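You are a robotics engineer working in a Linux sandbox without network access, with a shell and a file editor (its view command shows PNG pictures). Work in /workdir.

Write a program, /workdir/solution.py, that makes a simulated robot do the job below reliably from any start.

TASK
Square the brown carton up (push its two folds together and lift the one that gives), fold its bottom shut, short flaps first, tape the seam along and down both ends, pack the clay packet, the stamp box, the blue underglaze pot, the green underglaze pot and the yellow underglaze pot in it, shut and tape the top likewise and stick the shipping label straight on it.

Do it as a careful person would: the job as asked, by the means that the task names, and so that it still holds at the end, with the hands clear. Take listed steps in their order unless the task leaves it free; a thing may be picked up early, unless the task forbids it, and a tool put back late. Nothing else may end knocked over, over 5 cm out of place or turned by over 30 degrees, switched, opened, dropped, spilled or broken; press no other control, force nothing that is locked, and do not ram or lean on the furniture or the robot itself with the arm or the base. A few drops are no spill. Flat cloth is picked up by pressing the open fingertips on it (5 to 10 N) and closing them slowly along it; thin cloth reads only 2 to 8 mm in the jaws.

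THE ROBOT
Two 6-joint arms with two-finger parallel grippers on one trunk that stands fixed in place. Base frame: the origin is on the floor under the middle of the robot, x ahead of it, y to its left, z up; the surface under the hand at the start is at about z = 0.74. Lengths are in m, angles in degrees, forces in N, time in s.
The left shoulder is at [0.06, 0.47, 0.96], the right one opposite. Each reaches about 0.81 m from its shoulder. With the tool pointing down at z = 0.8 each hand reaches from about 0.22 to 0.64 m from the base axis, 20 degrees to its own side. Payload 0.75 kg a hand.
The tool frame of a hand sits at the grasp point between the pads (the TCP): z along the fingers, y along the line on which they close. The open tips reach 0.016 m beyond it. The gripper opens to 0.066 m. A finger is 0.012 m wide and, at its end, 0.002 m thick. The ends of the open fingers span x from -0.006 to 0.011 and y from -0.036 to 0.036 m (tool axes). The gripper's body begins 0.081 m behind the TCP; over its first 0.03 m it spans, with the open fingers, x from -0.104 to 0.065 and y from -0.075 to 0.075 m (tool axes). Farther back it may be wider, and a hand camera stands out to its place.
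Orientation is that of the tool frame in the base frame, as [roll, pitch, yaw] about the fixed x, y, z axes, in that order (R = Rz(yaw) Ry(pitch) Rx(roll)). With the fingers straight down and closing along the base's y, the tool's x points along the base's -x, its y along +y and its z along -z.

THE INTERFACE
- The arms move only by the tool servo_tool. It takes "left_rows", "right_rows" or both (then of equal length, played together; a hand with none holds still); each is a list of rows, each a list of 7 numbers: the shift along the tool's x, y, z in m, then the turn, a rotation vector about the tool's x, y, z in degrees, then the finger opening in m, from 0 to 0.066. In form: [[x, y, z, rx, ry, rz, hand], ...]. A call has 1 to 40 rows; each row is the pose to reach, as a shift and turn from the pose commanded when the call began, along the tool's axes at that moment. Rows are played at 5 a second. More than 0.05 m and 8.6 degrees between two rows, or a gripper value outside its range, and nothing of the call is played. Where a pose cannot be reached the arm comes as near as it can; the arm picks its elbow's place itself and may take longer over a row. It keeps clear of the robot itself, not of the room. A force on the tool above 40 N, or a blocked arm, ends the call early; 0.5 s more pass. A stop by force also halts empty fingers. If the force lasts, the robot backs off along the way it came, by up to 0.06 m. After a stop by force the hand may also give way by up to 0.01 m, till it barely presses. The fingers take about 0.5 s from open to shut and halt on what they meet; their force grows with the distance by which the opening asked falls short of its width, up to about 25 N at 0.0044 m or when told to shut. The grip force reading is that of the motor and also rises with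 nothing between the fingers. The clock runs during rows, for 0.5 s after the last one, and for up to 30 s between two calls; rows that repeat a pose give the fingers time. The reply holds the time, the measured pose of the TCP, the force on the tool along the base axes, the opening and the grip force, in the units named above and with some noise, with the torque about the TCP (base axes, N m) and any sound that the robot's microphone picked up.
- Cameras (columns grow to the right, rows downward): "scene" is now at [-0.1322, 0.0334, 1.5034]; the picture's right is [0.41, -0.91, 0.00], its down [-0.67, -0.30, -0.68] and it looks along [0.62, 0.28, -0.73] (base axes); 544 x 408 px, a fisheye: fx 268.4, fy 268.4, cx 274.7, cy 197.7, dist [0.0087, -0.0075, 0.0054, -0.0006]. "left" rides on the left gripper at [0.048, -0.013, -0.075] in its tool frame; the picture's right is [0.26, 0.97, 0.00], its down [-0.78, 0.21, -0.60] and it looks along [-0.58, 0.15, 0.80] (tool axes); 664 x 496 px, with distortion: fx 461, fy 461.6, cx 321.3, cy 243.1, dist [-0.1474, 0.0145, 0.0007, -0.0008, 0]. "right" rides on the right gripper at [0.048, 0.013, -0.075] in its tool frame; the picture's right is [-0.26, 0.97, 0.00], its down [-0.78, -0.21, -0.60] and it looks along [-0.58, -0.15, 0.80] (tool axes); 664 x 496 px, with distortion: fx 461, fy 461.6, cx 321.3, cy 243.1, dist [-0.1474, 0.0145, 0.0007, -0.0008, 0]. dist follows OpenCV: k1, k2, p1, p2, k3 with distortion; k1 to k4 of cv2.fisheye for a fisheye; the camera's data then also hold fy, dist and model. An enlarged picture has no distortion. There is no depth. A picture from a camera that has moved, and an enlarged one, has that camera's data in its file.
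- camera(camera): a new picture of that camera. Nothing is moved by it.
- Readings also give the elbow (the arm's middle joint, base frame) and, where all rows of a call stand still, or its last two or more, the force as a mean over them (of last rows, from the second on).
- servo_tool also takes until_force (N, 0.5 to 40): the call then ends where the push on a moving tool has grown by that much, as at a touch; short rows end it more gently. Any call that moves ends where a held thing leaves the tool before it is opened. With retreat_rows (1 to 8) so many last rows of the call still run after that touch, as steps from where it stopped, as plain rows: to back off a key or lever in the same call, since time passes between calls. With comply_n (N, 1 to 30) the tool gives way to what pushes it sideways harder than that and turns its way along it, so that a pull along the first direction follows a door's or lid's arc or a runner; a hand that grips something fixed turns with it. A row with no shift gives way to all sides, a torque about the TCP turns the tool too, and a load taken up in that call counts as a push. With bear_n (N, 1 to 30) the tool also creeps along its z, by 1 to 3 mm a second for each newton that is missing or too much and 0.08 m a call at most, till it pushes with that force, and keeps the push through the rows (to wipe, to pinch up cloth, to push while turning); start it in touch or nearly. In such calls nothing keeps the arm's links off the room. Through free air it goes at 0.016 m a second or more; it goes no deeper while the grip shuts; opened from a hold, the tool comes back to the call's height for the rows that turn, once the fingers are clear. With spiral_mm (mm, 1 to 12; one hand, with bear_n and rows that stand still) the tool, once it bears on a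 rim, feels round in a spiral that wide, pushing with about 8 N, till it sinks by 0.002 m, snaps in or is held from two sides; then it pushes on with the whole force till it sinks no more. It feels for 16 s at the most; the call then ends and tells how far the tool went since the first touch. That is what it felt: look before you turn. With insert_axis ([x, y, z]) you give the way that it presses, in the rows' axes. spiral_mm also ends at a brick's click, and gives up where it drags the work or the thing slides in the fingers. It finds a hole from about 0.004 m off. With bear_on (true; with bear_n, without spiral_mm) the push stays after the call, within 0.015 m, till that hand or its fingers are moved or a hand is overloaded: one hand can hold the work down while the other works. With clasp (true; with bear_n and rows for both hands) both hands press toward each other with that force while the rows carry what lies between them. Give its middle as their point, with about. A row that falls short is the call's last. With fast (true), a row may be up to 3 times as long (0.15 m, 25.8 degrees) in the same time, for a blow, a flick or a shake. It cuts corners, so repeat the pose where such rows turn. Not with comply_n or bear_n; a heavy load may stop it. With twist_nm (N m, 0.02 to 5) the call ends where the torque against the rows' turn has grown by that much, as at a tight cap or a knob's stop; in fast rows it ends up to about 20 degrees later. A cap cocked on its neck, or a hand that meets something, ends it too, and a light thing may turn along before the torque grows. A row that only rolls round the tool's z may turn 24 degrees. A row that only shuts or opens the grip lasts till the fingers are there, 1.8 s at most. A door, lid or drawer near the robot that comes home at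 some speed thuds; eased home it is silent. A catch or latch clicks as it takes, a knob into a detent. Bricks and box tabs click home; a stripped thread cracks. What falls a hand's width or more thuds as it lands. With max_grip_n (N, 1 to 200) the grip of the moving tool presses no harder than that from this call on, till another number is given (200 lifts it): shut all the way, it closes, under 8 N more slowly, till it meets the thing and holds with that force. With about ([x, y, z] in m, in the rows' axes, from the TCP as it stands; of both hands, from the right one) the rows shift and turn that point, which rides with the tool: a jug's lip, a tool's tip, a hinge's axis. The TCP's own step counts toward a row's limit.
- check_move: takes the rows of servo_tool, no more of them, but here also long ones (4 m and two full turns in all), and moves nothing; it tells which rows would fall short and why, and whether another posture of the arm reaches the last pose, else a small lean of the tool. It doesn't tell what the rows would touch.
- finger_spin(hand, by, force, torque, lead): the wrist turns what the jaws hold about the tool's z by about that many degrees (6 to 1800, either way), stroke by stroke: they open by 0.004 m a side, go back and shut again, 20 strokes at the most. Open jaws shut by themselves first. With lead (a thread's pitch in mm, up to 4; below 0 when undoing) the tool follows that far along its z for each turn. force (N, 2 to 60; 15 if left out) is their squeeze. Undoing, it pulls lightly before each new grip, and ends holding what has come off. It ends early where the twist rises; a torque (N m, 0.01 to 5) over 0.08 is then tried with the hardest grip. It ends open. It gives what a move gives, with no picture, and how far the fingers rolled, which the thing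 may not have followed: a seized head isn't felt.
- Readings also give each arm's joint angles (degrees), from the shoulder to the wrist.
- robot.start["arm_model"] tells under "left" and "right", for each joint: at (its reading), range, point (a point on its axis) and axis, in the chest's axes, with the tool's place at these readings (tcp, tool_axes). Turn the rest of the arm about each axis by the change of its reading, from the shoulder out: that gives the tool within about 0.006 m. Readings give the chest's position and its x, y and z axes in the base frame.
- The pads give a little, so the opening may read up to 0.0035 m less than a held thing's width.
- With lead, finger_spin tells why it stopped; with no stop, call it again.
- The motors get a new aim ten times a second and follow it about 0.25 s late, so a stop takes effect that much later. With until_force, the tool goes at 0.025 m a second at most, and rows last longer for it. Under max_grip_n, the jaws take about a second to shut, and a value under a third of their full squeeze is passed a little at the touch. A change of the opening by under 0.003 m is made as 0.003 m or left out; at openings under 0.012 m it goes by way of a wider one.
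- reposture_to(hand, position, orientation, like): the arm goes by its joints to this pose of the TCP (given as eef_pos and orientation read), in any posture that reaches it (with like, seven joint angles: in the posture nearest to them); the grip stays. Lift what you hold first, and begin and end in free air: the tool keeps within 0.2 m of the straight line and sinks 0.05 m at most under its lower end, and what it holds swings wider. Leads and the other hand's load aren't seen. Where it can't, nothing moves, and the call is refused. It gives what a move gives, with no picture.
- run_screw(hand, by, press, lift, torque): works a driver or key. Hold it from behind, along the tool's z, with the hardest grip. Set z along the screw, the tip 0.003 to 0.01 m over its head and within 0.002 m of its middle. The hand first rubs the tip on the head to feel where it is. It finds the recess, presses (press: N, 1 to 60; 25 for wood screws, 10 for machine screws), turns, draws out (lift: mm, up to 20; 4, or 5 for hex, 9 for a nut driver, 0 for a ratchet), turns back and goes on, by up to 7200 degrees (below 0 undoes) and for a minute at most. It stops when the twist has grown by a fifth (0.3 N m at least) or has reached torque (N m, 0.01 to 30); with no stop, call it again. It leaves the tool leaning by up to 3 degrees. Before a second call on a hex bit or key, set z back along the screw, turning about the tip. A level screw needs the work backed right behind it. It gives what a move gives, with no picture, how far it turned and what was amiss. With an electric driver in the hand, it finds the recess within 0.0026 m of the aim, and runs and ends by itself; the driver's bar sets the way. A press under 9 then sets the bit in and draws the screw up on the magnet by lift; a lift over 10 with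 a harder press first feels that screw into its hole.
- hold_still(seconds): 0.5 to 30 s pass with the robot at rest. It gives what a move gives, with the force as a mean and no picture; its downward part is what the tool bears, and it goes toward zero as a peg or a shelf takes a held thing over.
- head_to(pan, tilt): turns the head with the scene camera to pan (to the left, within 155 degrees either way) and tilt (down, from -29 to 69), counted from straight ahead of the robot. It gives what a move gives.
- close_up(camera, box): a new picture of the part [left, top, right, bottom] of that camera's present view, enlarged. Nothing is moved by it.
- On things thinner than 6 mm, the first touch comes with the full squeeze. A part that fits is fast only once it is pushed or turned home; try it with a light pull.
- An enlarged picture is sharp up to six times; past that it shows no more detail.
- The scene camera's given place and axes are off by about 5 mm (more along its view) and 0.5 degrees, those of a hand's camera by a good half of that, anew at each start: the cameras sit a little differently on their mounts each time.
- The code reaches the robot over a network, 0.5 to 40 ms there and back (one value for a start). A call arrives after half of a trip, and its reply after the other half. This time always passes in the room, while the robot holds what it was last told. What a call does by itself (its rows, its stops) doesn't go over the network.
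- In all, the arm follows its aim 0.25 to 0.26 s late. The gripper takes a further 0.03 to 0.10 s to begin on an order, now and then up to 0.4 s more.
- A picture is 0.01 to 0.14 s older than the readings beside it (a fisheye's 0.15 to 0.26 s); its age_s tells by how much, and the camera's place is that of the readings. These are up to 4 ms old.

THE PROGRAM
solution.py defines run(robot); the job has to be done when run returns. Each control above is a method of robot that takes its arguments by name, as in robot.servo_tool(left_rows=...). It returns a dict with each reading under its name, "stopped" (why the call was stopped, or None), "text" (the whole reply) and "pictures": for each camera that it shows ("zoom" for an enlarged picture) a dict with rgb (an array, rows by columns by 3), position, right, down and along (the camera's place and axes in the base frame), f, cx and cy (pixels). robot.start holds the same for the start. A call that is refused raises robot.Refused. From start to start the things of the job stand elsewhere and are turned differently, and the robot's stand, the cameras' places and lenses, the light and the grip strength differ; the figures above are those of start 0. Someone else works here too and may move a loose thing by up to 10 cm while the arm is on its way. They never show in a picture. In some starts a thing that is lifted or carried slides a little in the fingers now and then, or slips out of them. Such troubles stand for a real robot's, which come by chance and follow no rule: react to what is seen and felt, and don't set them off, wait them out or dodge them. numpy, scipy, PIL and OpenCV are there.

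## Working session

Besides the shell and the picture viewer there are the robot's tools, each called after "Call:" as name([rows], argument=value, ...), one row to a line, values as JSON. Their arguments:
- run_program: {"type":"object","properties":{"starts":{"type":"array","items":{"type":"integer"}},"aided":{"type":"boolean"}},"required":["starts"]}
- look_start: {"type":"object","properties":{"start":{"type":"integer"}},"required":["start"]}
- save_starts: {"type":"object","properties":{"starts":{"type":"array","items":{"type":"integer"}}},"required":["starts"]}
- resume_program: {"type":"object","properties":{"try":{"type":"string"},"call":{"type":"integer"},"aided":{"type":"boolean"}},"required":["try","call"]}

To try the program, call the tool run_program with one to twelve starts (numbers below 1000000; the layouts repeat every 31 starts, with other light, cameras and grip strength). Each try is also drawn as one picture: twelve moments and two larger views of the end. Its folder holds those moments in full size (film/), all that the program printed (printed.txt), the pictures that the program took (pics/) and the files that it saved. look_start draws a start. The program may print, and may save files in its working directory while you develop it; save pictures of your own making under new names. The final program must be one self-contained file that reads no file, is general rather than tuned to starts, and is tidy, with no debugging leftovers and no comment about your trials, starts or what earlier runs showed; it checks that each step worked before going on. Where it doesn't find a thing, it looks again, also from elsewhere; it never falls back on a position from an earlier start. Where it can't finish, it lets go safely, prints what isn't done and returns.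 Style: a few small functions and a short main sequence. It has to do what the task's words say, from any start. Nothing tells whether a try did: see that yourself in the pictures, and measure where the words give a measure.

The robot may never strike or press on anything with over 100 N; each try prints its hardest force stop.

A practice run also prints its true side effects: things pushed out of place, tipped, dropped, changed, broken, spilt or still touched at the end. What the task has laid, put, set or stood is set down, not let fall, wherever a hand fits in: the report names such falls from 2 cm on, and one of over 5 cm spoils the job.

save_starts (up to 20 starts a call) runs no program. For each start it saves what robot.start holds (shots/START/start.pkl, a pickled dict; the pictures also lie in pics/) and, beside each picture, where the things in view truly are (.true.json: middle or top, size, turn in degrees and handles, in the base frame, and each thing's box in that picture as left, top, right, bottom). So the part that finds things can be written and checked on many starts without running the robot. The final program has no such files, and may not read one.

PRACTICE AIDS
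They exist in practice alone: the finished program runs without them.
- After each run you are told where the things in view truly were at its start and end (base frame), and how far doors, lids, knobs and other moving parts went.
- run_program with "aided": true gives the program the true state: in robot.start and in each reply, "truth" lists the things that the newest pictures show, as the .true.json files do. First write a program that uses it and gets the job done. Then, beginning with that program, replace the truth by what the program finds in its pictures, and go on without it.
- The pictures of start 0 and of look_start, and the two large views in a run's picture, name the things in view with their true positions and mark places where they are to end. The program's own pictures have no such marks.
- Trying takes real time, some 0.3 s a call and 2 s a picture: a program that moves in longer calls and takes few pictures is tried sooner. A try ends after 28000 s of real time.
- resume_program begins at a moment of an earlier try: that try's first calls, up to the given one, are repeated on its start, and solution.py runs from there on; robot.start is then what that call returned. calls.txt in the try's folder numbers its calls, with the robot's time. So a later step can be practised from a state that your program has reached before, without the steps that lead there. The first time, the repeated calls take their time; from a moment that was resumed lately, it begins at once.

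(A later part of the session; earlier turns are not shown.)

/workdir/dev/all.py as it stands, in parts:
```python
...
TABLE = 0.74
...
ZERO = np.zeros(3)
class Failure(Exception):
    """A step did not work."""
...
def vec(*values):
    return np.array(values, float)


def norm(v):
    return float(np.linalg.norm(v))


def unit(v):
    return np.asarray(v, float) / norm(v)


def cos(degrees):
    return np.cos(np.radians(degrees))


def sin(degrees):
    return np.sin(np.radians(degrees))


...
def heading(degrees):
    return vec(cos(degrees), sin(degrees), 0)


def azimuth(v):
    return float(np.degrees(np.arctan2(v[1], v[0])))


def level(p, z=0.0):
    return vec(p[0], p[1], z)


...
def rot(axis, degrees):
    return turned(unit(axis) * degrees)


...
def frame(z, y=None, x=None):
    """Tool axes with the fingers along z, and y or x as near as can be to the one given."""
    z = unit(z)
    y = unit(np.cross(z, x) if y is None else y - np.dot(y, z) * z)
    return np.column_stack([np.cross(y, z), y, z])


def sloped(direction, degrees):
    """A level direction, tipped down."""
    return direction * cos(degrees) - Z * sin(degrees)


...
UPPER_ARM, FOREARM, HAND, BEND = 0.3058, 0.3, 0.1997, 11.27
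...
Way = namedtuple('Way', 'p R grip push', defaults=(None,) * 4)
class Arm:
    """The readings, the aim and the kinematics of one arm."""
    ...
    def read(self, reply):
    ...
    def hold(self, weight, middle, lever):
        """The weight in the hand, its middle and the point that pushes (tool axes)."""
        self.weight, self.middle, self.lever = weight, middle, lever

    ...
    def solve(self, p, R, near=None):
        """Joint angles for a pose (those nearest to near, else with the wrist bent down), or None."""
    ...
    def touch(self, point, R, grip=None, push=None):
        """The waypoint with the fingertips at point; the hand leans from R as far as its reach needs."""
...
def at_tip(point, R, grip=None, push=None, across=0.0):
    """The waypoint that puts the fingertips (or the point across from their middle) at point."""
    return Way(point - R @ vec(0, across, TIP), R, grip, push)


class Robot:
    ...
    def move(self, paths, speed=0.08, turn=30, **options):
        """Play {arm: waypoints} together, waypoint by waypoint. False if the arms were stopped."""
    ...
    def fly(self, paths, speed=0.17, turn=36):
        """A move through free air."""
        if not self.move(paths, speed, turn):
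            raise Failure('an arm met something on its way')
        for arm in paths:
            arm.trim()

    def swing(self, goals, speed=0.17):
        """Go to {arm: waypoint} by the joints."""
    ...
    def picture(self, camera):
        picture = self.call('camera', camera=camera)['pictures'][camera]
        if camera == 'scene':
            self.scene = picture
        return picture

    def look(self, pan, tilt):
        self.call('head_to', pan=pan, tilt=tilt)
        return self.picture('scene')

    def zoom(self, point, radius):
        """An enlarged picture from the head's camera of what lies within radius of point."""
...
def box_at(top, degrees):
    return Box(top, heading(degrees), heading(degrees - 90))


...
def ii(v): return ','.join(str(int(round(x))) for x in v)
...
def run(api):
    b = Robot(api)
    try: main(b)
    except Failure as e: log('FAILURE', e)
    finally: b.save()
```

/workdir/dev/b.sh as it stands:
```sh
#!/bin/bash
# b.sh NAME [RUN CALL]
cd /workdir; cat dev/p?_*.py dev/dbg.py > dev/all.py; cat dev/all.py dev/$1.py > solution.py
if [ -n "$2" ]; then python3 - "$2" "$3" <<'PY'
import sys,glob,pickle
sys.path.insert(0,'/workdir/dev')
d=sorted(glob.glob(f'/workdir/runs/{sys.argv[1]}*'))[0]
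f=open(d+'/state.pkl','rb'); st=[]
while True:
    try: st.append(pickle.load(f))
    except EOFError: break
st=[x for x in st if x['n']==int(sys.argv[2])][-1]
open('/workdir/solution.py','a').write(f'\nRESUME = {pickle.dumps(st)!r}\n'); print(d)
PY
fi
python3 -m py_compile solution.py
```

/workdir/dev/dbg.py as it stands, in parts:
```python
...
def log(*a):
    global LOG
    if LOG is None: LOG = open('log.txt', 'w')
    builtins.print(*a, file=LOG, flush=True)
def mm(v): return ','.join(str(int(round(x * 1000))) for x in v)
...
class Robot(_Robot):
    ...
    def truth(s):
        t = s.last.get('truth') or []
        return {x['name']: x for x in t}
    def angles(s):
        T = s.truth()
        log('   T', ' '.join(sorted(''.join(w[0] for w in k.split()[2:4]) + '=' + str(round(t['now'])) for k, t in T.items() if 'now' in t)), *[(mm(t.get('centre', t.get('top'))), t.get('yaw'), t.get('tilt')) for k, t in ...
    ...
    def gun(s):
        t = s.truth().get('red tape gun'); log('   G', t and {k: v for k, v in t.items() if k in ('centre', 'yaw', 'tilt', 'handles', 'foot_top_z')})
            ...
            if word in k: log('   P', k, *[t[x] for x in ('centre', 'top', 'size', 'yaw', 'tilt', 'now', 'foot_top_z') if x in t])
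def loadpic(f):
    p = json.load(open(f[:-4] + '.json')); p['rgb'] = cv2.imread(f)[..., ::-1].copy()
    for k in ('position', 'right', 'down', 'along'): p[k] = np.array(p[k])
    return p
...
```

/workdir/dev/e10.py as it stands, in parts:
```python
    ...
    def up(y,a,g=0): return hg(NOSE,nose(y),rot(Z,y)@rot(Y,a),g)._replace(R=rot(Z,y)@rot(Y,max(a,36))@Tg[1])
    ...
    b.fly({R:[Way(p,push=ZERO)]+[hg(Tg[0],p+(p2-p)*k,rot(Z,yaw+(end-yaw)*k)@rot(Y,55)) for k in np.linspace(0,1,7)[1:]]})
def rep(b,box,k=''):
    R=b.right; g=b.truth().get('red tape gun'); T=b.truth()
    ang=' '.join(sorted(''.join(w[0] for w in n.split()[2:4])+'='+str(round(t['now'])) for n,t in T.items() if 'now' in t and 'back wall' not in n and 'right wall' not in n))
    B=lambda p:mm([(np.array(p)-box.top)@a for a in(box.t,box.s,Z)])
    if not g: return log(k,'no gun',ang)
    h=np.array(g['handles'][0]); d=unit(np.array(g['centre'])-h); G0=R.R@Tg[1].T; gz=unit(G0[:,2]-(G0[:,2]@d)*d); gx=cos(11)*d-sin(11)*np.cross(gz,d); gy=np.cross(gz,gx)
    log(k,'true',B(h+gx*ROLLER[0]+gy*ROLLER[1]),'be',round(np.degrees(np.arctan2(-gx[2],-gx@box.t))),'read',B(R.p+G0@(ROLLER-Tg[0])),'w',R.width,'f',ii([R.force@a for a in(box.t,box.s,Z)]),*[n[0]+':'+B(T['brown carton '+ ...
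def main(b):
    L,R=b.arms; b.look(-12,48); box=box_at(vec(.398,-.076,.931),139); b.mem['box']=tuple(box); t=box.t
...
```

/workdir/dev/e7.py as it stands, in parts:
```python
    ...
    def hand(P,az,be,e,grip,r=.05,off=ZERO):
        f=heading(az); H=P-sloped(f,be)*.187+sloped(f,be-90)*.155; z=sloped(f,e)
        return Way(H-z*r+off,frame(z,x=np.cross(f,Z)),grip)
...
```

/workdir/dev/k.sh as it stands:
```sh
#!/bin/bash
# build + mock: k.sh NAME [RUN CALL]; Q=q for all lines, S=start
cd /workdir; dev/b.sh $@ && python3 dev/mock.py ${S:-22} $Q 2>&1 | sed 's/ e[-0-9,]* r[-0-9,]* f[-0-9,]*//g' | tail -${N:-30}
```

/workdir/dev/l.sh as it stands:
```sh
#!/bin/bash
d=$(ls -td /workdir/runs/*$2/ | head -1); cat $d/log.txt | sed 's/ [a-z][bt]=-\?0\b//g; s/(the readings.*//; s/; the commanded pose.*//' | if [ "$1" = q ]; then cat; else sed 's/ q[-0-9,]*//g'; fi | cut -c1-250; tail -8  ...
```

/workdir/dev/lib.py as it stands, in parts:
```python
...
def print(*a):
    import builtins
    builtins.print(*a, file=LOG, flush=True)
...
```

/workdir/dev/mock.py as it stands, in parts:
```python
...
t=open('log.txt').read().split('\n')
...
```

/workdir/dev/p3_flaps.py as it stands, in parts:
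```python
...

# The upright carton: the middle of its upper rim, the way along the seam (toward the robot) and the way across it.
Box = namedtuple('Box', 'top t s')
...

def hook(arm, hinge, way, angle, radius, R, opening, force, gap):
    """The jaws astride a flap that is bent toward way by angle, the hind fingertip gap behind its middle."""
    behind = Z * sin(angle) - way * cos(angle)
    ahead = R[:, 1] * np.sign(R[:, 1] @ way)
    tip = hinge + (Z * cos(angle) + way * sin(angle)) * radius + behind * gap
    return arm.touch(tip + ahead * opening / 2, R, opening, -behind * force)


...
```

View /workdir/tmp/m2.png

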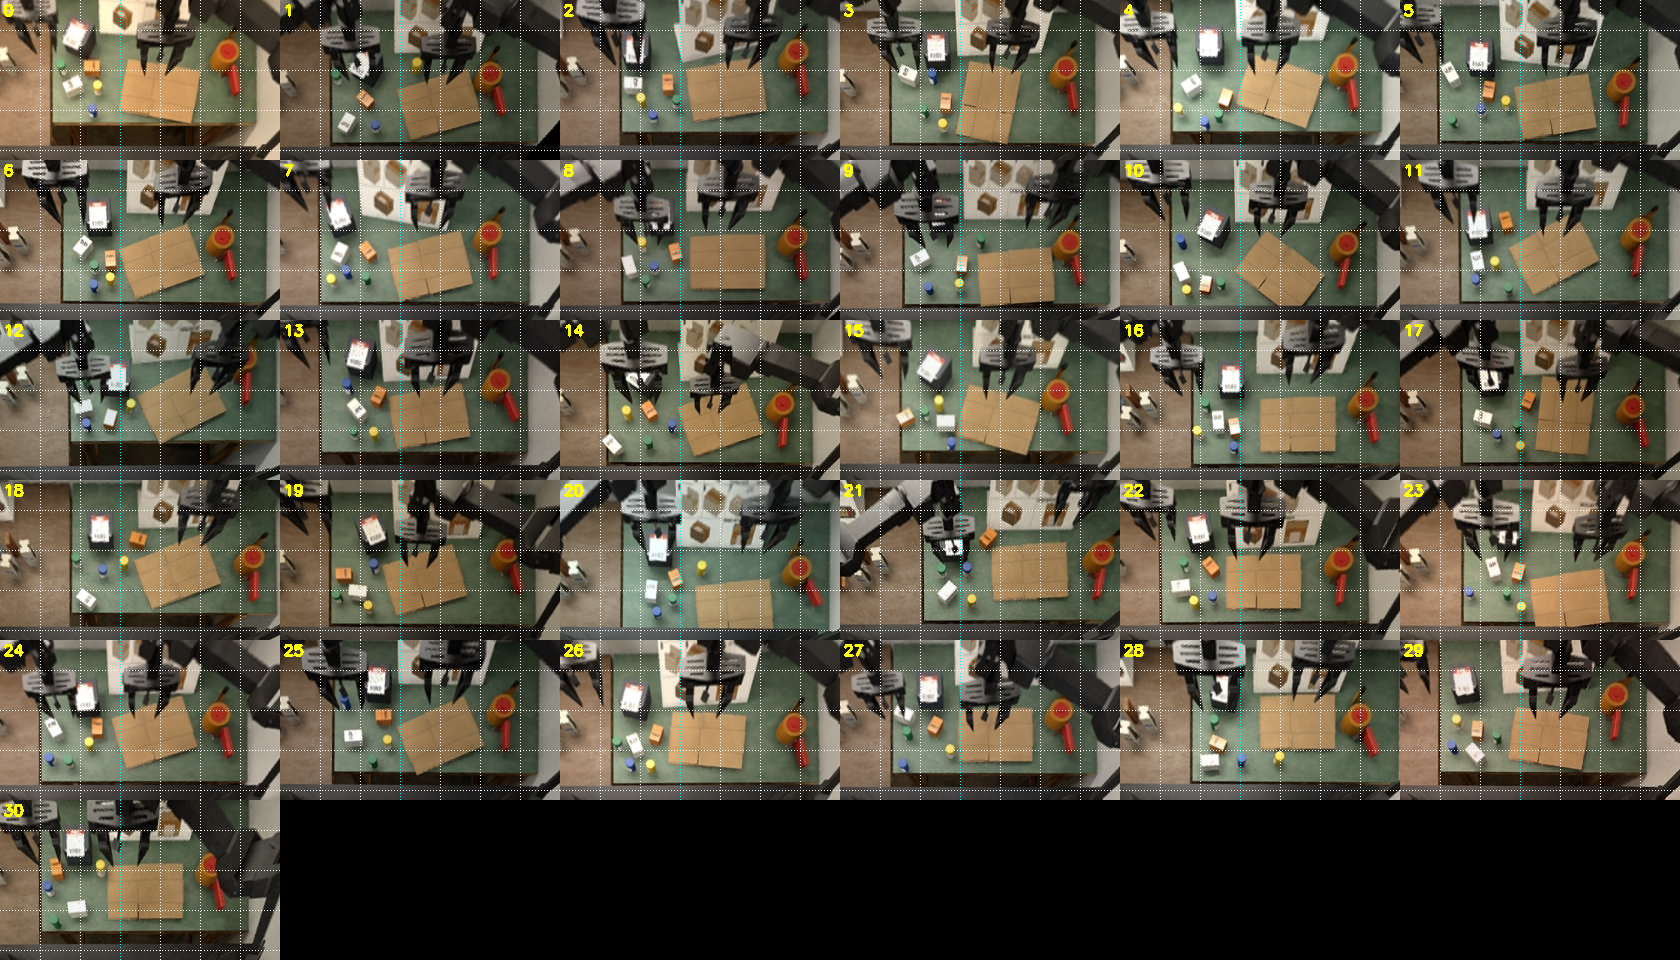

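```bash
cd /workdir
cat > dev/p4_tape.py <<'E'


# ---------------------------------------------------------------- the tape gun

# The gun's axes: x from the middle of the handle to the nose, z up as it lies on its side.
ROLLER, NOSE, GUN_MIDDLE = vec(0.235, -0.033, 0), vec(0.247, 0, -0.029), vec(0.11, 0.01, 0)
PIVOT = 36
GUN_GRIP = Way(vec(0.035, 0, -0.002), frame(sloped(X, 90 - PIVOT), x=X))


def with_gun(point, place, axes, grip=0, push=None):
    """The waypoint that brings that point of the gun to place."""
    return Way(place + axes @ (GUN_GRIP.p - point), axes @ GUN_GRIP.R, grip, push)


def on_its_nose(handle, yaw, tilt, grip=0, push=None):
    """The gun tipped up from where it lies. Up to PIVOT it turns between the fingers of the upright hand."""
    way = with_gun(NOSE, handle + rot(Z, yaw) @ NOSE, rot(Z, yaw) @ rot(Y, tilt), grip, push)
    return way._replace(R=rot(Z, yaw) @ rot(Y, max(tilt, PIVOT)) @ GUN_GRIP.R)


def reachable_yaw(arm, handle, yaw):
    """The turn nearest to yaw at which the wrist can tip the gun up."""
    for change in sorted(range(-25, 26), key=abs):
        joints = [arm.solve(*on_its_nose(handle, yaw + change, tilt)[:2]) for tilt in (0, PIVOT, 50)]
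        if all(q is not None and q[4] > 0 and abs(q[5] - joints[0][5]) < 90 for q in joints):
            return yaw + change
    raise Failure('the tape gun is out of reach')


def gun_aloft(box):
    return with_gun(GUN_GRIP.p, vec(0.4, -0.4, 1.14), rot(Z, azimuth(box.t) + 90) @ rot(Y, 55))


def take_gun(bot, handle, yaw, box):
    right = bot.right
    way = on_its_nose(handle, yaw, 0, 0.05)
    bot.swing({right: way._replace(p=way.p + Z * 0.2)})
    bot.fly({right: way._replace(p=way.p + Z * 0.04)})
    bot.fly({right: way}, 0.06)
    bot.move({right: [Way(grip=0)] * 7}, max_grip_n=12)
    bot.move({right: [on_its_nose(handle, yaw, tilt, 0, Z * 2.5) for tilt in (12, 24, PIVOT)]}, 0.06)
    bot.move({right: [Way()] * 4}, max_grip_n=200)
    bot.move({right: on_its_nose(handle, yaw, 50)})
    right.hold(4.5, *(GUN_GRIP.R.T @ (point - GUN_GRIP.p) for point in (GUN_MIDDLE, ROLLER)))
    bot.fly({right: Way(right.goal.p + Z * 0.1, push=ZERO)})
    bot.swing({right: gun_aloft(box)})


def put_gun_back(bot, handle, yaw, box):
    right = bot.right
    way = on_its_nose(handle, yaw, 50)
    bot.fly({right: gun_aloft(box)})
    bot.swing({right: way._replace(p=way.p + Z * 0.1)})
    bot.move({right: [way._replace(p=way.p + Z * 0.03), on_its_nose(handle, yaw, PIVOT, 0, -Z * 2)]}, 0.06)
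    right.hold(0, ZERO, ZERO)
    bot.move({right: [on_its_nose(handle, yaw, tilt, 0, -Z * 2) for tilt in (PIVOT, PIVOT, PIVOT, 24, 12, 0, 0)]}, 0.06, max_grip_n=12)
    bot.move({right: [Way(grip=0.05, push=ZERO)] * 3}, max_grip_n=200)
    bot.fly({right: Way(right.goal.p + Z * 0.2)})


def roller_at(box, along, up, pitch, forward=0, down=0):
    """The gun's roller over the seam, its handle raised by pitch from the way that it rolls."""
    x = -box.t * cos(pitch) - Z * sin(pitch)
    axes = np.column_stack([x, np.cross(-box.s, x), -box.s])
    return with_gun(ROLLER, box.top + box.t * along + Z * up, axes, 0, box.t * forward - Z * down)


def roll_tape(bot, box):
    """Up the far end, along the seam and down the near end, the left hand keeping the carton shut and in place."""
    left, right = bot.arms

    def roll(*poses):
        bot.move({right: [roller_at(box, *pose) for pose in poses]}, 0.045)
        rep(bot, box, poses[-1])

    slant = frame(sloped(rot(Z, -39) @ -box.t, 50), x=-X)
    bot.fly({right: [roller_at(box, -0.17, 0.05, 102), roller_at(box, -0.155, -0.045, 106)]}, 0.12)
    roll((-0.122, -0.045, 108, 6), (-0.122, -0.045, 108, 6))
    roll((-0.122, 0, 108, 6, -1), (-0.122, 0.02, 106, 3, -1), (-0.116, 0.032, 102, 2, -1), (-0.106, 0.032, 100, 1), (-0.106, 0.018, 100, 0, 8))
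    roll((-0.085, 0.018, 95, 2, 8), (-0.01, 0.018, 82, 2, 8))
    bot.fly({left: [Way(push=ZERO), Way(left.goal.p + Z * 0.03 + box.t * 0.02), Way(left.goal.p + Z * 0.05 + box.t * 0.06 + box.s * 0.12),
                    left.touch(box.top + box.s * 0.16 + Z * 0.05, slant, 0)]})
    roll((0.05, 0.018, 60, 2, 7), (0.085, 0.018, 44, 2, 6))
    spot = box.top - box.t * 0.02 + box.s * 0.02
    bot.fly({left: left.touch(spot + Z * 0.04, slant)})
    bot.move({left: left.touch(spot + Z * 0.003, slant, 0, -Z * 12)}, 0.04)
    roll((0.11, 0.02, 32, 2, 5), (0.118, 0.018, 28, 0, 4), (0.124, 0.012, 26, -3, 3), (0.126, 0, 26, -6, 2), (0.126, -0.036, 26, -6, 2))
    roll((0.126, -0.036, 58, -5))
    bot.fly({right: [roller_at(box, 0.17, -0.03, 56), roller_at(box, 0.17, 0.07, 75)]}, 0.12)
    bot.fly({left: [Way(push=ZERO), Way(left.goal.p + Z * 0.03), Way(left.goal.p + Z * 0.1 + Y * 0.15)]})
E
cat > dev/p2_moves.py <<'E'


# ---------------------------------------------------------------- the carton

LENGTH, WIDTH, HEIGHT, FLAP, BOARD = 0.22, 0.15, 0.104, 0.075, 0.0035


def together(steps):
    return {arm: [step[arm] for step in steps] for arm in steps[0]}


def clasp(bot, centre, seam, roll, tilt, force, gap=0.0):
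    """Both hands on the carton's ends, sloping down by tilt; at roll 0 their cameras are up, at 180 down."""
    ways = {}
    for arm in bot.arms:
        out = heading(seam) * arm.sign
        R = rot(np.cross(out, Z), tilt) @ rot(heading(seam), roll) @ frame(-out, x=Z)
        edge = sin(tilt) * (0.011 if roll < 90 else 0.006)
        ways[arm] = at_tip(centre + out * (LENGTH / 2 + BOARD + edge + gap), R, 0.05, -out * force)
    return ways
E
python3 - <<'E'
import re
s=open('/workdir/dev/dbg.py').read()
s=s.replace("def loadpic(f):",'''def rep(b,box,k=''):
    R=b.right; g=b.truth().get('red tape gun'); T=b.truth()
    ang=' '.join(sorted(''.join(w[0] for w in n.split()[2:4])+'='+str(round(t['now'])) for n,t in T.items() if 'now' in t and 'back wall' not in n and 'right wall' not in n))
    B=lambda p:mm([(np.array(p)-box.top)@a for a in(box.t,box.s,Z)])
    if not g: return log(k,'no gun',ang)
    h=np.array(g['handles'][0]); d=unit(np.array(g['centre'])-h); G0=R.R@GUN_GRIP.R.T; gz=unit(G0[:,2]-(G0[:,2]@d)*d); gx=cos(11)*d-sin(11)*np.cross(gz,d); gy=np.cross(gz,gx)
    log(k,'true',B(h+gx*ROLLER[0]+gy*ROLLER[1]),'be',round(np.degrees(np.arctan2(-gx[2],-gx@box.t))),'read',B(R.p+G0@(ROLLER-GUN_GRIP.p)),'w',R.width,*[n[0]+':'+B(T['brown carton '+n+' wall']['centre']) for n in('left','right') if 'brown carton '+n+' wall' in T],ang)
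def loadpic(f):''')
open('/workdir/dev/dbg.py','w').write(s)
E
cat > dev/e11.py <<'E'
def main(b):
    L,R=b.arms; b.look(-12,48); box=box_at(vec(.398,-.076,.931)-heading(49)*.008,139); b.quiet=True
    H=vec(.363,-.481,.769); yaw=reachable_yaw(R,H,-7); log(yaw)
    take_gun(b,H,yaw,box); b.picture('scene'); roll_tape(b,box); log(b.last.keys()); put_gun_back(b,H,yaw,box); b.picture('scene'); b.gun(); b.zoom(box.top,.17); b.angles()
    c=vec(.401,-.074,.875); air=vec(.40,-.03,.98); P=vec(.36,.0,.815); b.quiet=False
    b.swing(clasp(b,c+Z*.1,139,0,35,0,.04)); b.fly(clasp(b,c,139,0,35,0,.025)); b.move(clasp(b,c,139,0,35,9),.04); b.angles()
    b.move(together([clasp(b,c+Z*.03,139,0,35,9),clasp(b,air,100,0,0,9)])); b.angles(); b.zoom(air,.25)
    b.move(together([clasp(b,air,100,r,0,9) for r in(45,90,135,180)])); b.angles(); b.zoom(air,.25)
    b.move(together([clasp(b,P+Z*.05,100,180,30,9)])); b.angles(); b.zoom(P,.25)
E
Q=q N=70 dev/k.sh e11 042 76 | cut -c1-200 | grep -v "no gun" | tail -40; cat dev/mock.py
```

```text
/workdir/runs/042_start22
FAILURE a pose is out of reach
# kinematic dry run of solution.py: mock.py [START] [q]
import sys,os,pickle,runpy,numpy as np
from scipy.spatial.transform import Rotation as Ro
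os.chdir('/workdir/tmp'); g=runpy.run_path('/workdir/solution.py')
class Api:
    def __init__(s):
        s.start=pickle.load(open(f'/workdir/shots/{sys.argv[1] if len(sys.argv)>1 else 22}/start.pkl','rb'))
        s.k={k:g['Arm'](k,s.start) for k in('left','right')}
        s.c={k:(a.p,a.R) for k,a in s.k.items()}; s.w={k:.066 for k in s.k}
        if g.get('RESUME'):
            st=pickle.loads(g['RESUME'])
            for k in s.k: s.c[k]=st[k]['command']; s.k[k].q=st[k]['q']
    def reply(s):
        r=dict(stopped=None,text='',pictures={k:s.start['pictures'][k if k!='zoom' else 'scene'] for k in('scene','left','right','zoom')})
        for k,(p,R) in s.c.items():
            q=s.k[k].solve(p,R,s.k[k].q); s.k[k].q=s.k[k].q if q is None else q
            r.update({k+'_eef_pos':p,k+'_orientation':Ro.from_matrix(R).as_euler('xyz',degrees=True),k+'_contact_force':np.zeros(3),k+'_width':s.w[k],k+'_joint angles':np.insert(s.k[k].q,2,0)})
        return r
    def servo_tool(s,**kw):
        for k in s.k:
            rows=kw.get(k+'_rows')
            if rows:
                assert len(rows)<=40,len(rows); a=np.array([[0]*7]+rows,float); assert a[1:,6].min()>=0 and a[:,6].max()<=.066
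                assert np.linalg.norm(np.diff(a[:,:3],axis=0),axis=1).max()<=.05
                Q=Ro.from_rotvec(a[:,3:6],degrees=True); m=np.degrees((Q[:-1].inv()*Q[1:]).magnitude()).max(); assert m<=8.6,m
                p,R=s.c[k]; lo=999; fast=0
                for row,Qi in zip(a[1:],Q[1:]):
                    q=s.k[k].solve(p+R@row[:3],R@Qi.as_matrix(),s.k[k].q)
                    if q is not None: fast=max(fast,abs(q-s.k[k].q).max()); s.k[k].q=q; lo=min(lo,abs(q[4]))
                if lo<15 or fast>25: g['log']('   ! wrist',k,'min q5',round(lo),'step',round(fast))
                s.c[k]=(p+R@a[-1,:3],R@Q[-1].as_matrix()); s.w[k]=a[-1,6]
        return s.reply()
    def __getattr__(s,n): return lambda **kw:s.reply()
g['run'](Api())
t=open('log.txt').read().split('\n')
print('\n'.join(l for l in t if l.startswith(('   !','FAIL')) or (len(sys.argv)>2 and l[:1].isdigit())))
```

```bash
cd /workdir; python3 - <<'E'
s=open('/workdir/dev/dbg.py').read()
s=s.replace("except Failure as e: log('FAILURE', e)","except Failure as e:\n        import traceback; log('FAILURE', e, [(f.name, f.lineno) for f in traceback.extract_tb(e.__traceback__)][1:])")
open('/workdir/dev/dbg.py','w').write(s)
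E
dev/k.sh e11 042 76; cat > tmp/t1.py <<'E'
import sys,pickle; sys.path.insert(0,'/workdir/dev')
from all import *
st=pickle.load(open('/workdir/shots/22/start.pkl','rb'))
class B: pass
b=B(); b.left,b.right=b.arms=(Arm('left',st),Arm('right',st)); L,R=b.arms
def q(a,w,near=None):
    s=a.solve(w.p,w.R,near); return ii(s) if s is not None else 'none d=%.3f'%norm(w.p-w.R@Z*HAND-a.shoulder)
if __name__=='__main__':
  print(q(R,gun_aloft(box_at(ZERO,139))))
  for c,az,ro,ti in ((vec(.4,-.074,.975),139,0,35),(vec(.4,-.074,.875),139,0,35),(vec(.4,-.074,.875),139,180,35),(vec(.4,-.03,.98),100,0,0),(vec(.4,-.03,.98),100,90,0),(vec(.4,-.03,.98),100,-90,0),(vec(.4,-.03,.98),100,180,0),(vec(.36,0,.815),100,180,30),(vec(.36,0,.815),100,0,30)):
    print(c,az,ro,ti,*[q(a,w) for a,w in clasp(b,c,az,ro,ti,0).items()],sep=' | ')
E
python3 tmp/t1.py
```

```text
/workdir/runs/042_start22
FAILURE a pose is out of reach [('main', 575), ('swing', 251)]
4,-10,88,13,88,-44
[ 0.4   -0.074  0.975] | 139 | 0 | 35 | 72,9,110,-70,26,-93 | none d=0.615
[ 0.4   -0.074  0.875] | 139 | 0 | 35 | 72,21,116,-107,26,-53 | 20,67,27,50,111,69
[ 0.4   -0.074  0.875] | 139 | 180 | 35 | 71,21,115,-106,26,127 | 20,66,29,50,110,-112
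[ 0.4  -0.03  0.98] | 100 | 0 | 0 | 32,20,124,126,67,28 | 16,30,105,94,86,45
[ 0.4  -0.03  0.98] | 100 | 90 | 0 | 32,20,124,126,67,118 | 16,30,105,94,86,135
[ 0.4  -0.03  0.98] | 100 | -90 | 0 | 32,20,124,126,67,-62 | 16,30,105,94,86,-45
[ 0.4  -0.03  0.98] | 100 | 180 | 0 | 32,20,124,126,67,-152 | 16,30,105,94,86,-135
[0.36  0.    0.815] | 100 | 180 | 30 | 35,27,131,121,46,-158 | 26,35,110,84,57,-139
[0.36  0.    0.815] | 100 | 0 | 30 | 34,27,132,121,46,21 | 26,35,110,84,57,40
```

```bash
cd /workdir; cat > dev/p2_moves.py <<'E'


# ---------------------------------------------------------------- moving the upright carton

LENGTH, WIDTH, HEIGHT, FLAP, BOARD = 0.22, 0.15, 0.104, 0.075, 0.0035
CLASP_DEPTH = 0.072

# The upright carton: the middle of its upper rim, the way along the seam (to the left) and the way across it.
Box = namedtuple('Box', 'top t s')


def box_at(top, degrees):
    return Box(top, heading(degrees), heading(degrees - 90))


def together(steps):
    return {arm: [step[arm] for step in steps] for arm in steps[0]}


def clasp(bot, centre, seam, roll, tilt, grip, force=0, gap=0.0):
    """Both hands on the carton's ends, sloping down by tilt; at roll 0 their cameras are up, at -180 down."""
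    ways, facing = {}, heading(seam if grip else 100)
    for arm in bot.arms:
        out = heading(seam) * arm.sign
        R = rot(np.cross(facing, Z) * arm.sign, tilt) @ rot(facing, roll) @ frame(-facing * arm.sign, x=Z)
        edge = sin(tilt) * (0.011 if roll > -90 else 0.006)
        ways[arm] = at_tip(centre + out * (LENGTH / 2 + BOARD + edge + gap), R, grip, -out * force)
    return ways


def take_hold(bot, centre, seam, roll, grip):
    bot.swing(clasp(bot, centre + Z * 0.1, seam, roll, 38, grip, gap=0.06))
    bot.fly(clasp(bot, centre, seam, roll, 38, grip, gap=0.03))
    bot.move(clasp(bot, centre, seam, roll, 38, grip, 9), 0.04)


def let_go(bot, centre, seam, roll, grip):
    bot.fly(together([clasp(bot, centre + Z * up, seam, roll, 38, grip, gap=gap) for up, gap in ((0, 0), (0.005, 0.03), (0.1, 0.06))]), 0.1)


def shove(bot, box, goal, height, roll):
    """Slide the carton over the table between the shut fingers of both hands."""
    poses = [(level(box.top + (goal.top - box.top) * k, height), azimuth(box.t) + (azimuth(goal.t) - azimuth(box.t)) * k)
             for k in np.linspace(0, 1, 5)]
    take_hold(bot, *poses[0], roll, 0)
    bot.move(together([clasp(bot, *pose, roll, 38, 0, 9) for pose in poses]), 0.06)
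    let_go(bot, *poses[-1], roll, 0)


def turn_over(bot, box, goal):
    """Lift the carton by its ends, roll it over and set it down on its taped bottom."""
    start, end, seam = box.top - Z * CLASP_DEPTH, level(goal.top, TABLE + CLASP_DEPTH), azimuth(goal.t)
    air = level(end, 0.98)
    take_hold(bot, start, azimuth(box.t), 0, 0.05); bot.angles()
    bot.move(together([clasp(bot, start + Z * 0.03, azimuth(box.t), 0, 38, 0.05, 9)]
                      + [clasp(bot, air, seam, roll, 0, 0.05, 9) for roll in range(0, -181, -45)]
                      + [clasp(bot, end + Z * 0.04, seam, -180, 38, 0.05, 9)]))
    bot.angles(); bot.zoom(end + Z * .05, .25)
    bot.move(clasp(bot, end - Z * 0.008, seam, -180, 38, 0.05, 9), 0.04); bot.angles()
    let_go(bot, end, seam, -180, 0.05)
E
python3 - <<'E'
s=open('/workdir/dev/p3_flaps.py').read()
a=s.index('# The upright carton'); b=s.index('def hook')
open('/workdir/dev/p3_flaps.py','w').write(s[:a]+s[b:])
E
cat > dev/e11.py <<'E'
def main(b):
    L,R=b.arms; b.look(-12,48); box=box_at(vec(.398,-.076,.931)-heading(49)*.008,139); b.quiet=True
    H=vec(.363,-.481,.769); yaw=reachable_yaw(R,H,-7); log(yaw)
    take_gun(b,H,yaw,box); b.picture('scene'); roll_tape(b,box); log(b.last.keys()); put_gun_back(b,H,yaw,box); b.picture('scene'); b.gun(); b.zoom(box.top,.17); b.angles()
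    box=box_at(vec(.401,-.074,.931),139); P=box_at(vec(.36,.0,.931),95); b.quiet=False
    shove(b,box,box_at(vec(.38,-.06,.931),95),.86,0); b.picture('scene'); b.angles()
    turn_over(b,box_at(vec(.38,-.06,.931),95),box_at(vec(.38,-.06,.931),95)); b.zoom(vec(.38,-.06,.85),.25); b.angles()
E
Q=q N=70 dev/k.sh e11 042 76 | cut -c1-200 | grep -v "no gun" | tail -40
cat > tmp/t2.py <<'E'
from t1 import *
for x,y in((.35,-.05),(.44,-.1)):
  for roll in(0,-180):
    for z,g in((.86 if roll==0 else .81,0),(.96 if roll==0 else .91,.06)):
      print('W',x,roll,z,*[q(a,w) for a,w in clasp(b,vec(x,y,z),135,roll,38,0,gap=g).items()],sep=' | ')
for x,y in((.33,0),(.43,.08)):
  for roll,z,ti,g in((0,.86,38,0),(0,.96,38,.06),(0,.98,0,0),(-180,.98,0,0),(-180,.81,38,0),(-180,.91,38,.06)):
      print('P',x,roll,z,*[q(a,w) for a,w in clasp(b,vec(x,y,z),90,roll,ti,.05,gap=g).items()],sep=' | ')
E
cd tmp; python3 t2.py
```

```text
/workdir/runs/042_start22
109 L p264,53,974 w0 q56,1,122,70,21,94 | R p535,-209,962 w0 q12,36,69,52,80,74 |
110 L p261,56,971 w0 q56,0,123,71,20,96 | R p537,-202,962 w0 q12,37,68,54,80,80 |
111 L p290,36,867 w0 q54,19,121,115,22,46 | R p514,-186,864 w0 q15,42,80,58,68,67 |
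112 L p324,18,877 w0 q52,22,114,107,21,55 | R p471,-139,875 w0 q22,38,85,60,65,66 |
113 L p358,59,875 w0 q43,22,115,94,30,59 | R p383,-177,879 w0 q21,22,113,67,58,53 |
114 L p363,133,977 w0 q34,3,119,68,38,84 | R p402,-255,979 w0 q9,9,110,56,72,66 |
116 L p363,132,962 w50 q32,6,117,67,43,80 | R p393,-251,968 w50 q10,8,114,58,68,67 |
117 L p363,100,867 w50 q36,21,118,89,36,56 | R p392,-222,862 w50 q15,22,118,69,57,50 |
118 L p358,58,874 w50 q41,24,112,88,35,61 | R p385,-175,873 w50 q22,22,116,71,54,53 |
119 L p358,62,979 w50 q36,22,120,123,67,-132 | R p382,-178,980 w50 q15,23,119,97,85,-125 |
120 L p358,55,867 w50 q42,25,112,90,34,-121 | R p384,-173,866 w50 q22,23,116,72,53,-128 |
122 L p357,54,820 w50 q42,32,112,100,35,-134 | R p385,-172,818 w50 q22,30,116,78,52,-138 |
123 L p364,132,928 w50 q32,10,120,76,40,-111 | R p402,-251,930 w50 q10,12,116,61,63,-121 |
W | 0.35 | 0 | 0.86 | 57,16,127,124,22,40 | 22,31,98,65,58,62
W | 0.35 | 0 | 0.96 | 59,-8,133,74,17,94 | 16,26,86,55,73,76
W | 0.35 | -180 | 0.81 | 57,25,127,138,28,-156 | 23,38,99,69,55,-126
W | 0.35 | -180 | 0.91 | 59,0,137,112,17,-126 | 16,30,90,58,68,-111
W | 0.44 | 0 | 0.86 | 50,28,105,92,23,69 | 13,43,77,57,70,68
W | 0.44 | 0 | 0.96 | 51,7,114,67,25,97 | 8,42,57,52,86,81
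W | 0.44 | -180 | 0.81 | 50,35,104,107,24,-128 | 14,48,78,59,67,-118
W | 0.44 | -180 | 0.91 | 51,14,117,87,23,-105 | 8,45,62,53,81,-105
P | 0.33 | 0 | 0.86 | 34,16,126,88,41,50 | 34,16,126,88,41,50
P | 0.33 | 0 | 0.96 | 24,-2,127,66,52,72 | 24,-2,127,66,52,72
P | 0.33 | 0 | 0.98 | 28,16,131,114,75,30 | 28,16,131,114,75,30
P | 0.33 | -180 | 0.98 | 28,16,131,114,75,-150 | 28,16,131,114,75,-150
P | 0.33 | -180 | 0.81 | 34,25,126,98,41,-143 | 34,25,126,98,41,-143
P | 0.33 | -180 | 0.91 | 24,5,130,74,48,-120 | 24,5,130,74,48,-120
P | 0.43 | 0 | 0.86 | 15,24,112,70,54,55 | 35,33,94,72,43,72
P | 0.43 | 0 | 0.96 | 6,10,110,58,67,68 | 28,18,98,61,53,84
P | 0.43 | 0 | 0.98 | 9,25,115,97,84,40 | 31,32,100,112,68,43
P | 0.43 | -180 | 0.98 | 9,25,115,97,84,-140 | 31,32,100,112,68,-137
P | 0.43 | -180 | 0.81 | 16,31,113,76,52,-133 | 35,40,94,79,41,-117
P | 0.43 | -180 | 0.91 | 7,16,113,62,63,-120 | 29,23,101,67,49,-105
```

Call:
resume_program(try="042_start22", call=76, aided=true)

```text
start 22: the program ran to its end; ended at 262 s after 47 calls; force stops 3, the hardest at 58 N; side effects: carton left bottom is still touched; carton back bottom is still touched; picture: runs/048_start22/film.png
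truly, at the start (base frame, m): brown carton middle [0.429, -0.042, 0.742], turned -90.0 degrees; clay packet middle [0.393, 0.279, 0.759], turned 7.0 degrees; brown carton inside top [0.38, -0.042, 0.818], turned -90.0 degrees; stamp box middle [0.492, 0.137, 0.756], turned -51.0 degrees; blue underglaze pot middle [0.34, 0.128, 0.763], turned -78.0 degrees; green underglaze pot middle [0.501, 0.263, 0.763], turned 10.0 degrees; yellow underglaze pot middle [0.318, 0.215, 0.763], turned 116.0 degrees; shipping label middle [0.613, 0.182, 0.815], turned -79.0 degrees; brown carton left bottom flap middle [0.339, -0.007, 0.748], turned to 0.0 degrees (shut 90.0, open 0.0); brown carton front bottom flap middle [0.335, -0.042, 0.742], turned to 0.0 degrees (shut 90.0, open 0.0); label feeder middle [0.639, 0.186, 0.777], turned -79.0 degrees; brown carton left wall middle [0.429, -0.007, 0.748], turned to 2.0 degrees (shut 90.0, open 0.0); brown carton back bottom flap middle [0.335, -0.192, 0.751], turned to 0.0 degrees (shut 90.0, open 0.0); brown carton left top flap middle [0.519, -0.007, 0.748], turned to 0.0 degrees (shut 90.0, open 0.0); brown carton back wall middle [0.429, -0.192, 0.751], turned to 178.0 degrees (shut 90.0, open 0.0); middle mould piece middle [0.5, 0.579, 0.779], turned -85.0 degrees
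truly, at the end (base frame, m): brown carton middle [0.298, -0.069, 0.871], turned -87.0 degrees; clay packet middle [0.393, 0.279, 0.759], turned 7.0 degrees; brown carton inside top [0.375, -0.064, 0.92], turned -87.0 degrees; stamp box middle [0.492, 0.137, 0.756], turned -51.0 degrees; blue underglaze pot middle [0.34, 0.128, 0.763], turned -78.0 degrees; green underglaze pot middle [0.501, 0.263, 0.763], turned 10.0 degrees; yellow underglaze pot middle [0.318, 0.215, 0.763], turned 116.0 degrees; shipping label middle [0.613, 0.182, 0.815], turned -79.0 degrees; brown carton right bottom flap middle [0.381, -0.14, 0.918], turned to 96.3 degrees (shut 90.0, open 0.0); brown carton left bottom flap middle [0.37, 0.009, 0.911], turned to 108.1 degrees (shut 90.0, open 0.0); brown carton left wall middle [0.369, 0.045, 0.871], turned to 88.1 degrees (shut 90.0, open 0.0); brown carton right wall middle [0.382, -0.178, 0.871], turned to 88.1 degrees (shut 90.0, open 0.0); brown carton back bottom flap middle [0.414, -0.067, 0.926], turned to 90.6 degrees (shut 90.0, open 0.0); brown carton back wall middle [0.452, -0.064, 0.87], turned to 91.9 degrees (shut 90.0, open 0.0); brown carton front bottom flap middle [0.337, -0.066, 0.926], turned to 90.5 degrees (shut 90.0, open 0.0); brown carton left top flap middle [0.368, 0.045, 0.781], turned to -0.6 degrees (shut 90.0, open 0.0)
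truly, parts that move: brown carton left bottom flap turns from 90 (shut) to 0 (open) degrees: 0 at the start, 0 to 110.2 on the way, 108.1 at the end; brown carton front bottom flap turns from 90 (shut) to 0 (open) degrees: 0 at the start, 0 to 90.5 on the way, 90.5 at the end; brown carton left wall turns from 90 (shut) to 0 (open) degrees: 2 at the start, 2 to 88.6 on the way, 88.1 at the end; brown carton back bottom flap turns from 90 (shut) to 0 (open) degrees: 0 at the start, 0 to 90.6 on the way, 90.6 at the end; brown carton left top flap turns from 90 (shut) to 0 (open) degrees: 0 at the start, -0.6 to 0.1 on the way, -0.6 at the end; brown carton back wall turns from 90 (shut) to 0 (open) degrees: 178 at the start, 91.4 to 178 on the way, 91.9 at the end; brown carton right bottom flap turns from 90 (shut) to 0 (open) degrees: 94.3 at the start, 93.8 to 96.3 on the way, 96.3 at the end; brown carton right wall turns from 90 (shut) to 0 (open) degrees: 88.5 at the start, 88.1 to 88.5 on the way, 88.1 at the end
```

```bash
cd /workdir; dev/l.sh | sed 's/ lb=94//; s/ rb=94//'; python3 dev/m.py - 4 400 zoom
```

```text
-16
   ! 90 heard: rip
(-0.122, -0.045, 108, 6) true -127,9,-54 be 106 read -112,0,-47 w 0.0224 l:109,9,-60 bb=85 bt=-2 fb=90 lw=89
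   ! 91 heard: rip, rip
(-0.106, 0.018, 100, 0, 8) true -104,6,11 be 100 read -105,-3,10 w 0.0217 l:110,8,-60 bb=89 bt=-2 fb=90 lw=88
   ! 92 heard: rip, rip, rip
(-0.01, 0.018, 82, 2, 8) true 13,5,11 be 86 read 3,-4,10 w 0.0217 l:110,8,-60 bb=89 bt=-2 fb=90 lw=88
   ! 94 heard: rip, rip, rip, rip, rip
(0.085, 0.018, 44, 2, 6) true 95,7,9 be 46 read 93,1,16 w 0.0219 l:110,11,-60 r:-114,17,-60 bb=89 fb=90 lw=88
   ! 97 heard: rip
(0.126, -0.036, 26, -6, 2) true 125,8,-59 be 29 read 119,-1,-40 w 0.0219 l:110,11,-60 r:-114,17,-60 bb=89 fb=90 lw=88
   ! 98 heard: snap
(0.126, -0.036, 58, -5) true 133,7,-55 be 62 read 109,-1,-39 w 0.0222 l:108,11,-60 r:-115,16,-60 bb=89 fb=90 lw=88
dict_keys(['stopped', 'text', 't', 'left_eef_pos', 'left_orientation', 'left_contact_force', 'left_torque', 'left_width', 'left_finger_force', 'left_joint angles', 'left_elbow', 'right_eef_pos', 'right_orientation', 'right_contact_force', 'right_torq
   G {'centre': [0.462, -0.492, 0.769], 'yaw': -17.0, 'tilt': 0, 'foot_top_z': [0.74, 0.798], 'handles': [[0.368, -0.482, 0.769]]}
   T bb=89 bw=92 fb=90 lw=88 rw=88 ('354,-132,871', -39.0, 90) ('402,-72,921', -39.0, None)
109 L p266,55,975 e0,0,2 r0,0,0 f4,-4,-1 w0 | R p538,-214,966 e0,-2,-3 r-1,0,0 f-5,-2,1 w0 |
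110 L p263,57,972 e0,0,2 r0,-1,0 f4,-4,-1 w0 | R p540,-208,967 e0,-3,-2 r-1,0,0 f-7,-1,1 w0 |
111 L p285,38,871 e-1,1,1 r0,0,0 f-2,4,2 w0 | R p517,-184,870 e0,1,0 r0,0,0 f1,0,1 w0 |
112 L p313,17,874 e5,0,5 r0,0,1 f-9,9,3 w0 | R p486,-155,863 e-8,10,-6 r0,0,1 f12,-3,-1 w0 |
113 L p361,65,872 e-6,-7,2 r0,0,-1 f-6,9,1 w0 | R p392,-188,869 e-1,4,-1 r0,0,1 f6,-4,-3 w0 |
114 L p361,132,968 e-1,0,-2 r0,1,0 f0,-1,-3 w0 | R p397,-252,968 e-1,0,-2 r0,0,0 f0,0,-3 w0 |
   T bb=89 bw=92 fb=90 lw=88 rw=88 ('278,-78,871', -78.0, 90) ('353,-62,921', -78.0, None)
116 L p363,133,969 e0,0,0 r0,0,0 f-4,1,0 w50 | R p397,-253,969 e0,-1,0 r0,0,0 f4,0,-1 w50 |
117 L p366,102,870 e0,0,1 r0,0,0 f-4,4,2 w50 | R p394,-222,872 e0,0,3 r0,-1,0 f1,1,2 w50 |
118 L p366,67,870 e-3,-5,1 r0,0,0 f-4,10,3 w50 | R p388,-188,868 e-3,5,0 r0,0,1 f-3,-9,1 w50 |
   T bb=89 bw=92 fb=90 lw=88 rw=88 ('271,-66,871', -85.0, 90) ('347,-59,921', -85.0, None)
119 L p358,58,978 e-11,-11,-2 r0,0,-2 f0,1,0 w50 | R p380,-175,978 e-11,14,-2 r0,0,2 f1,0,1 w50 |
   ! 120 stopped in row 11 (right hand): the force on the tool passed its limit at 58 N 
120 L p393,52,951 e0,0,0 r0,0,0 f0,0,2 w50 | R p410,-166,943 e0,0,0 r0,0,0 f0,1,2 w50 |
   T bb=90 bw=92 fb=90 lb=101 lt=-1 lw=88 rw=88 ('290,-69,871', -86.0, 90) ('367,-64,921', -86.0, None)
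   ! 122 stopped in row 9 (right hand): the force on the tool passed its limit at 40 N 
122 L p398,52,950 e0,0,0 r0,0,0 f1,1,2 w50 | R p414,-164,942 e0,0,0 r0,0,0 f-1,0,1 w50 |
   T bb=90 bw=92 fb=90 lb=110 lt=-1 lw=88 rw=88 ('295,-69,871', -86.0, 90) ('372,-64,921', -86.0, None)
   ! 123 stopped in row 5 (right hand): the force on the tool passed its limit at 46 N 
123 L p401,52,950 e0,0,0 r0,0,0 f1,1,2 w50 | R p417,-164,942 e0,0,0 r0,0,0 f1,0,2 w50 |
FAILURE an arm met something on its way [('main', 608), ('turn_over', 366), ('let_go', 344), ('fly', 243)]
/workdir/runs/048_start22 4
```

View /workdir/tmp/m.png

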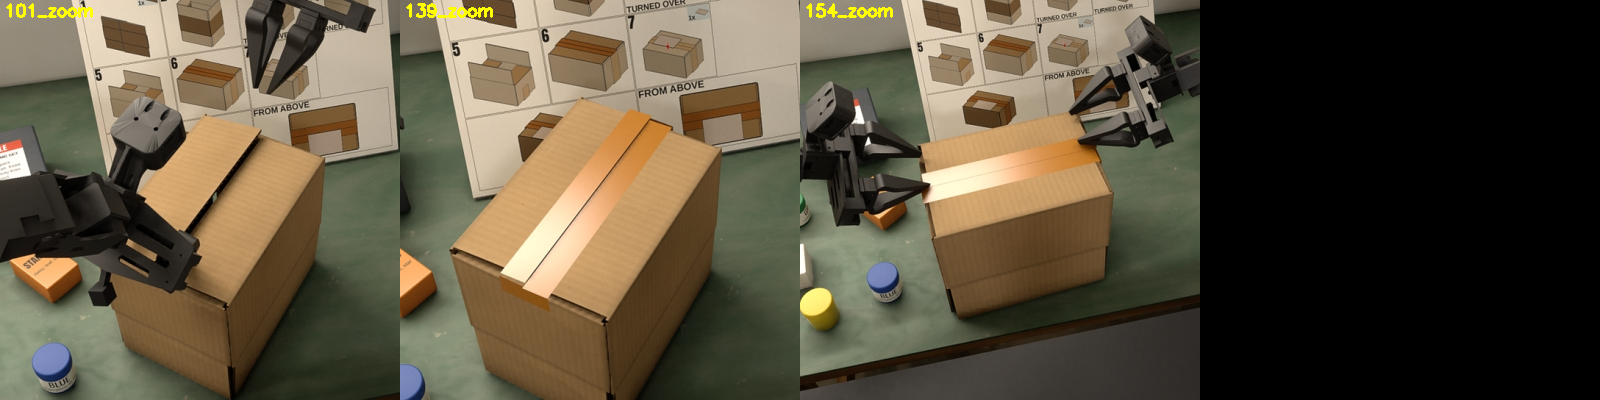

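```bash
cd /workdir; cat > dev/e12.py <<'E'
def main(b):
    L,R=b.arms; b.look(-12,48); start=vec(.38,-.06,.859); air=level(start,.98)
    b.zoom(start,.25)
    for c,ro,ti in((start+Z*.03,0,38),(start+Z*.06,0,25),(start+Z*.09,0,12),(air,0,0),(air,-45,0),(air,-90,0)):
        b.move(clasp(b,c,95,ro,ti,.05,9)); b.zoom(start+Z*.05,.25); b.angles()
E
dev/k.sh e12 048 118
```

```text
/workdir/runs/048_start22
```

Call:
resume_program(try="048_start22", call=118, aided=true)

```text
start 22: the program ran to its end; ended at 257 s after 15 calls; force stops 0; side effects: none; picture: runs/049_start22/film.png
truly, at the start (base frame, m): brown carton middle [0.429, -0.042, 0.742], turned -90.0 degrees; clay packet middle [0.393, 0.279, 0.759], turned 7.0 degrees; brown carton inside top [0.38, -0.042, 0.818], turned -90.0 degrees; stamp box middle [0.492, 0.137, 0.756], turned -51.0 degrees; blue underglaze pot middle [0.34, 0.128, 0.763], turned -78.0 degrees; green underglaze pot middle [0.501, 0.263, 0.763], turned 10.0 degrees; yellow underglaze pot middle [0.318, 0.215, 0.763], turned 116.0 degrees; shipping label middle [0.613, 0.182, 0.815], turned -79.0 degrees; brown carton left bottom flap middle [0.339, -0.007, 0.748], turned to 0.0 degrees (shut 90.0, open 0.0); brown carton front bottom flap middle [0.335, -0.042, 0.742], turned to 0.0 degrees (shut 90.0, open 0.0); label feeder middle [0.639, 0.186, 0.777], turned -79.0 degrees; brown carton left wall middle [0.429, -0.007, 0.748], turned to 2.0 degrees (shut 90.0, open 0.0); brown carton back bottom flap middle [0.335, -0.192, 0.751], turned to 0.0 degrees (shut 90.0, open 0.0); brown carton left top flap middle [0.519, -0.007, 0.748], turned to 0.0 degrees (shut 90.0, open 0.0); brown carton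 back wall middle [0.429, -0.192, 0.751], turned to 178.0 degrees (shut 90.0, open 0.0); middle mould piece middle [0.5, 0.579, 0.779], turned -85.0 degrees
truly, at the end (base frame, m): brown carton middle [0.269, -0.07, 0.871], turned -85.0 degrees; clay packet middle [0.393, 0.279, 0.759], turned 7.0 degrees; brown carton inside top [0.345, -0.063, 0.921], turned -85.0 degrees; stamp box middle [0.492, 0.137, 0.756], turned -51.0 degrees; blue underglaze pot middle [0.34, 0.128, 0.763], turned -78.0 degrees; green underglaze pot middle [0.501, 0.263, 0.763], turned 10.0 degrees; yellow underglaze pot middle [0.318, 0.215, 0.763], turned 116.0 degrees; shipping label middle [0.613, 0.182, 0.815], turned -79.0 degrees; brown carton left bottom flap middle [0.337, 0.009, 0.92], turned to 94.3 degrees (shut 90.0, open 0.0); brown carton right bottom flap middle [0.353, -0.138, 0.921], turned to 93.8 degrees (shut 90.0, open 0.0); brown carton left wall middle [0.335, 0.047, 0.871], turned to 88.4 degrees (shut 90.0, open 0.0); brown carton right wall middle [0.356, -0.176, 0.871], turned to 88.4 degrees (shut 90.0, open 0.0); brown carton back bottom flap middle [0.384, -0.063, 0.928], turned to 88.6 degrees (shut 90.0, open 0.0); brown carton front bottom flap middle [0.307, -0.066, 0.927], turned to 90.5 degrees (shut 90.0, open 0.0); brown carton back wall middle [0.422, -0.059, 0.871], turned to 91.6 degrees (shut 90.0, open 0.0); brown carton left top flap middle [0.335, 0.047, 0.782], turned to 0.1 degrees (shut 90.0, open 0.0)
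truly, parts that move: brown carton left bottom flap turns from 90 (shut) to 0 (open) degrees: 0 at the start, 0 to 94.4 on the way, 94.3 at the end; brown carton front bottom flap turns from 90 (shut) to 0 (open) degrees: 0 at the start, 0 to 90.5 on the way, 90.5 at the end; brown carton left wall turns from 90 (shut) to 0 (open) degrees: 2 at the start, 2 to 88.6 on the way, 88.4 at the end; brown carton back bottom flap turns from 90 (shut) to 0 (open) degrees: 0 at the start, 0 to 88.7 on the way, 88.6 at the end; brown carton left top flap turns from 90 (shut) to 0 (open) degrees: 0 at the start, 0 to 0.1 on the way, 0.1 at the end; brown carton back wall turns from 90 (shut) to 0 (open) degrees: 178 at the start, 91.4 to 178 on the way, 91.6 at the end; brown carton right bottom flap turns from 90 (shut) to 0 (open) degrees: 94.3 at the start, 93.8 to 94.3 on the way, 93.8 at the end; brown carton right wall turns from 90 (shut) to 0 (open) degrees: 88.5 at the start, 88.3 to 88.6 on the way, 88.4 at the end
```

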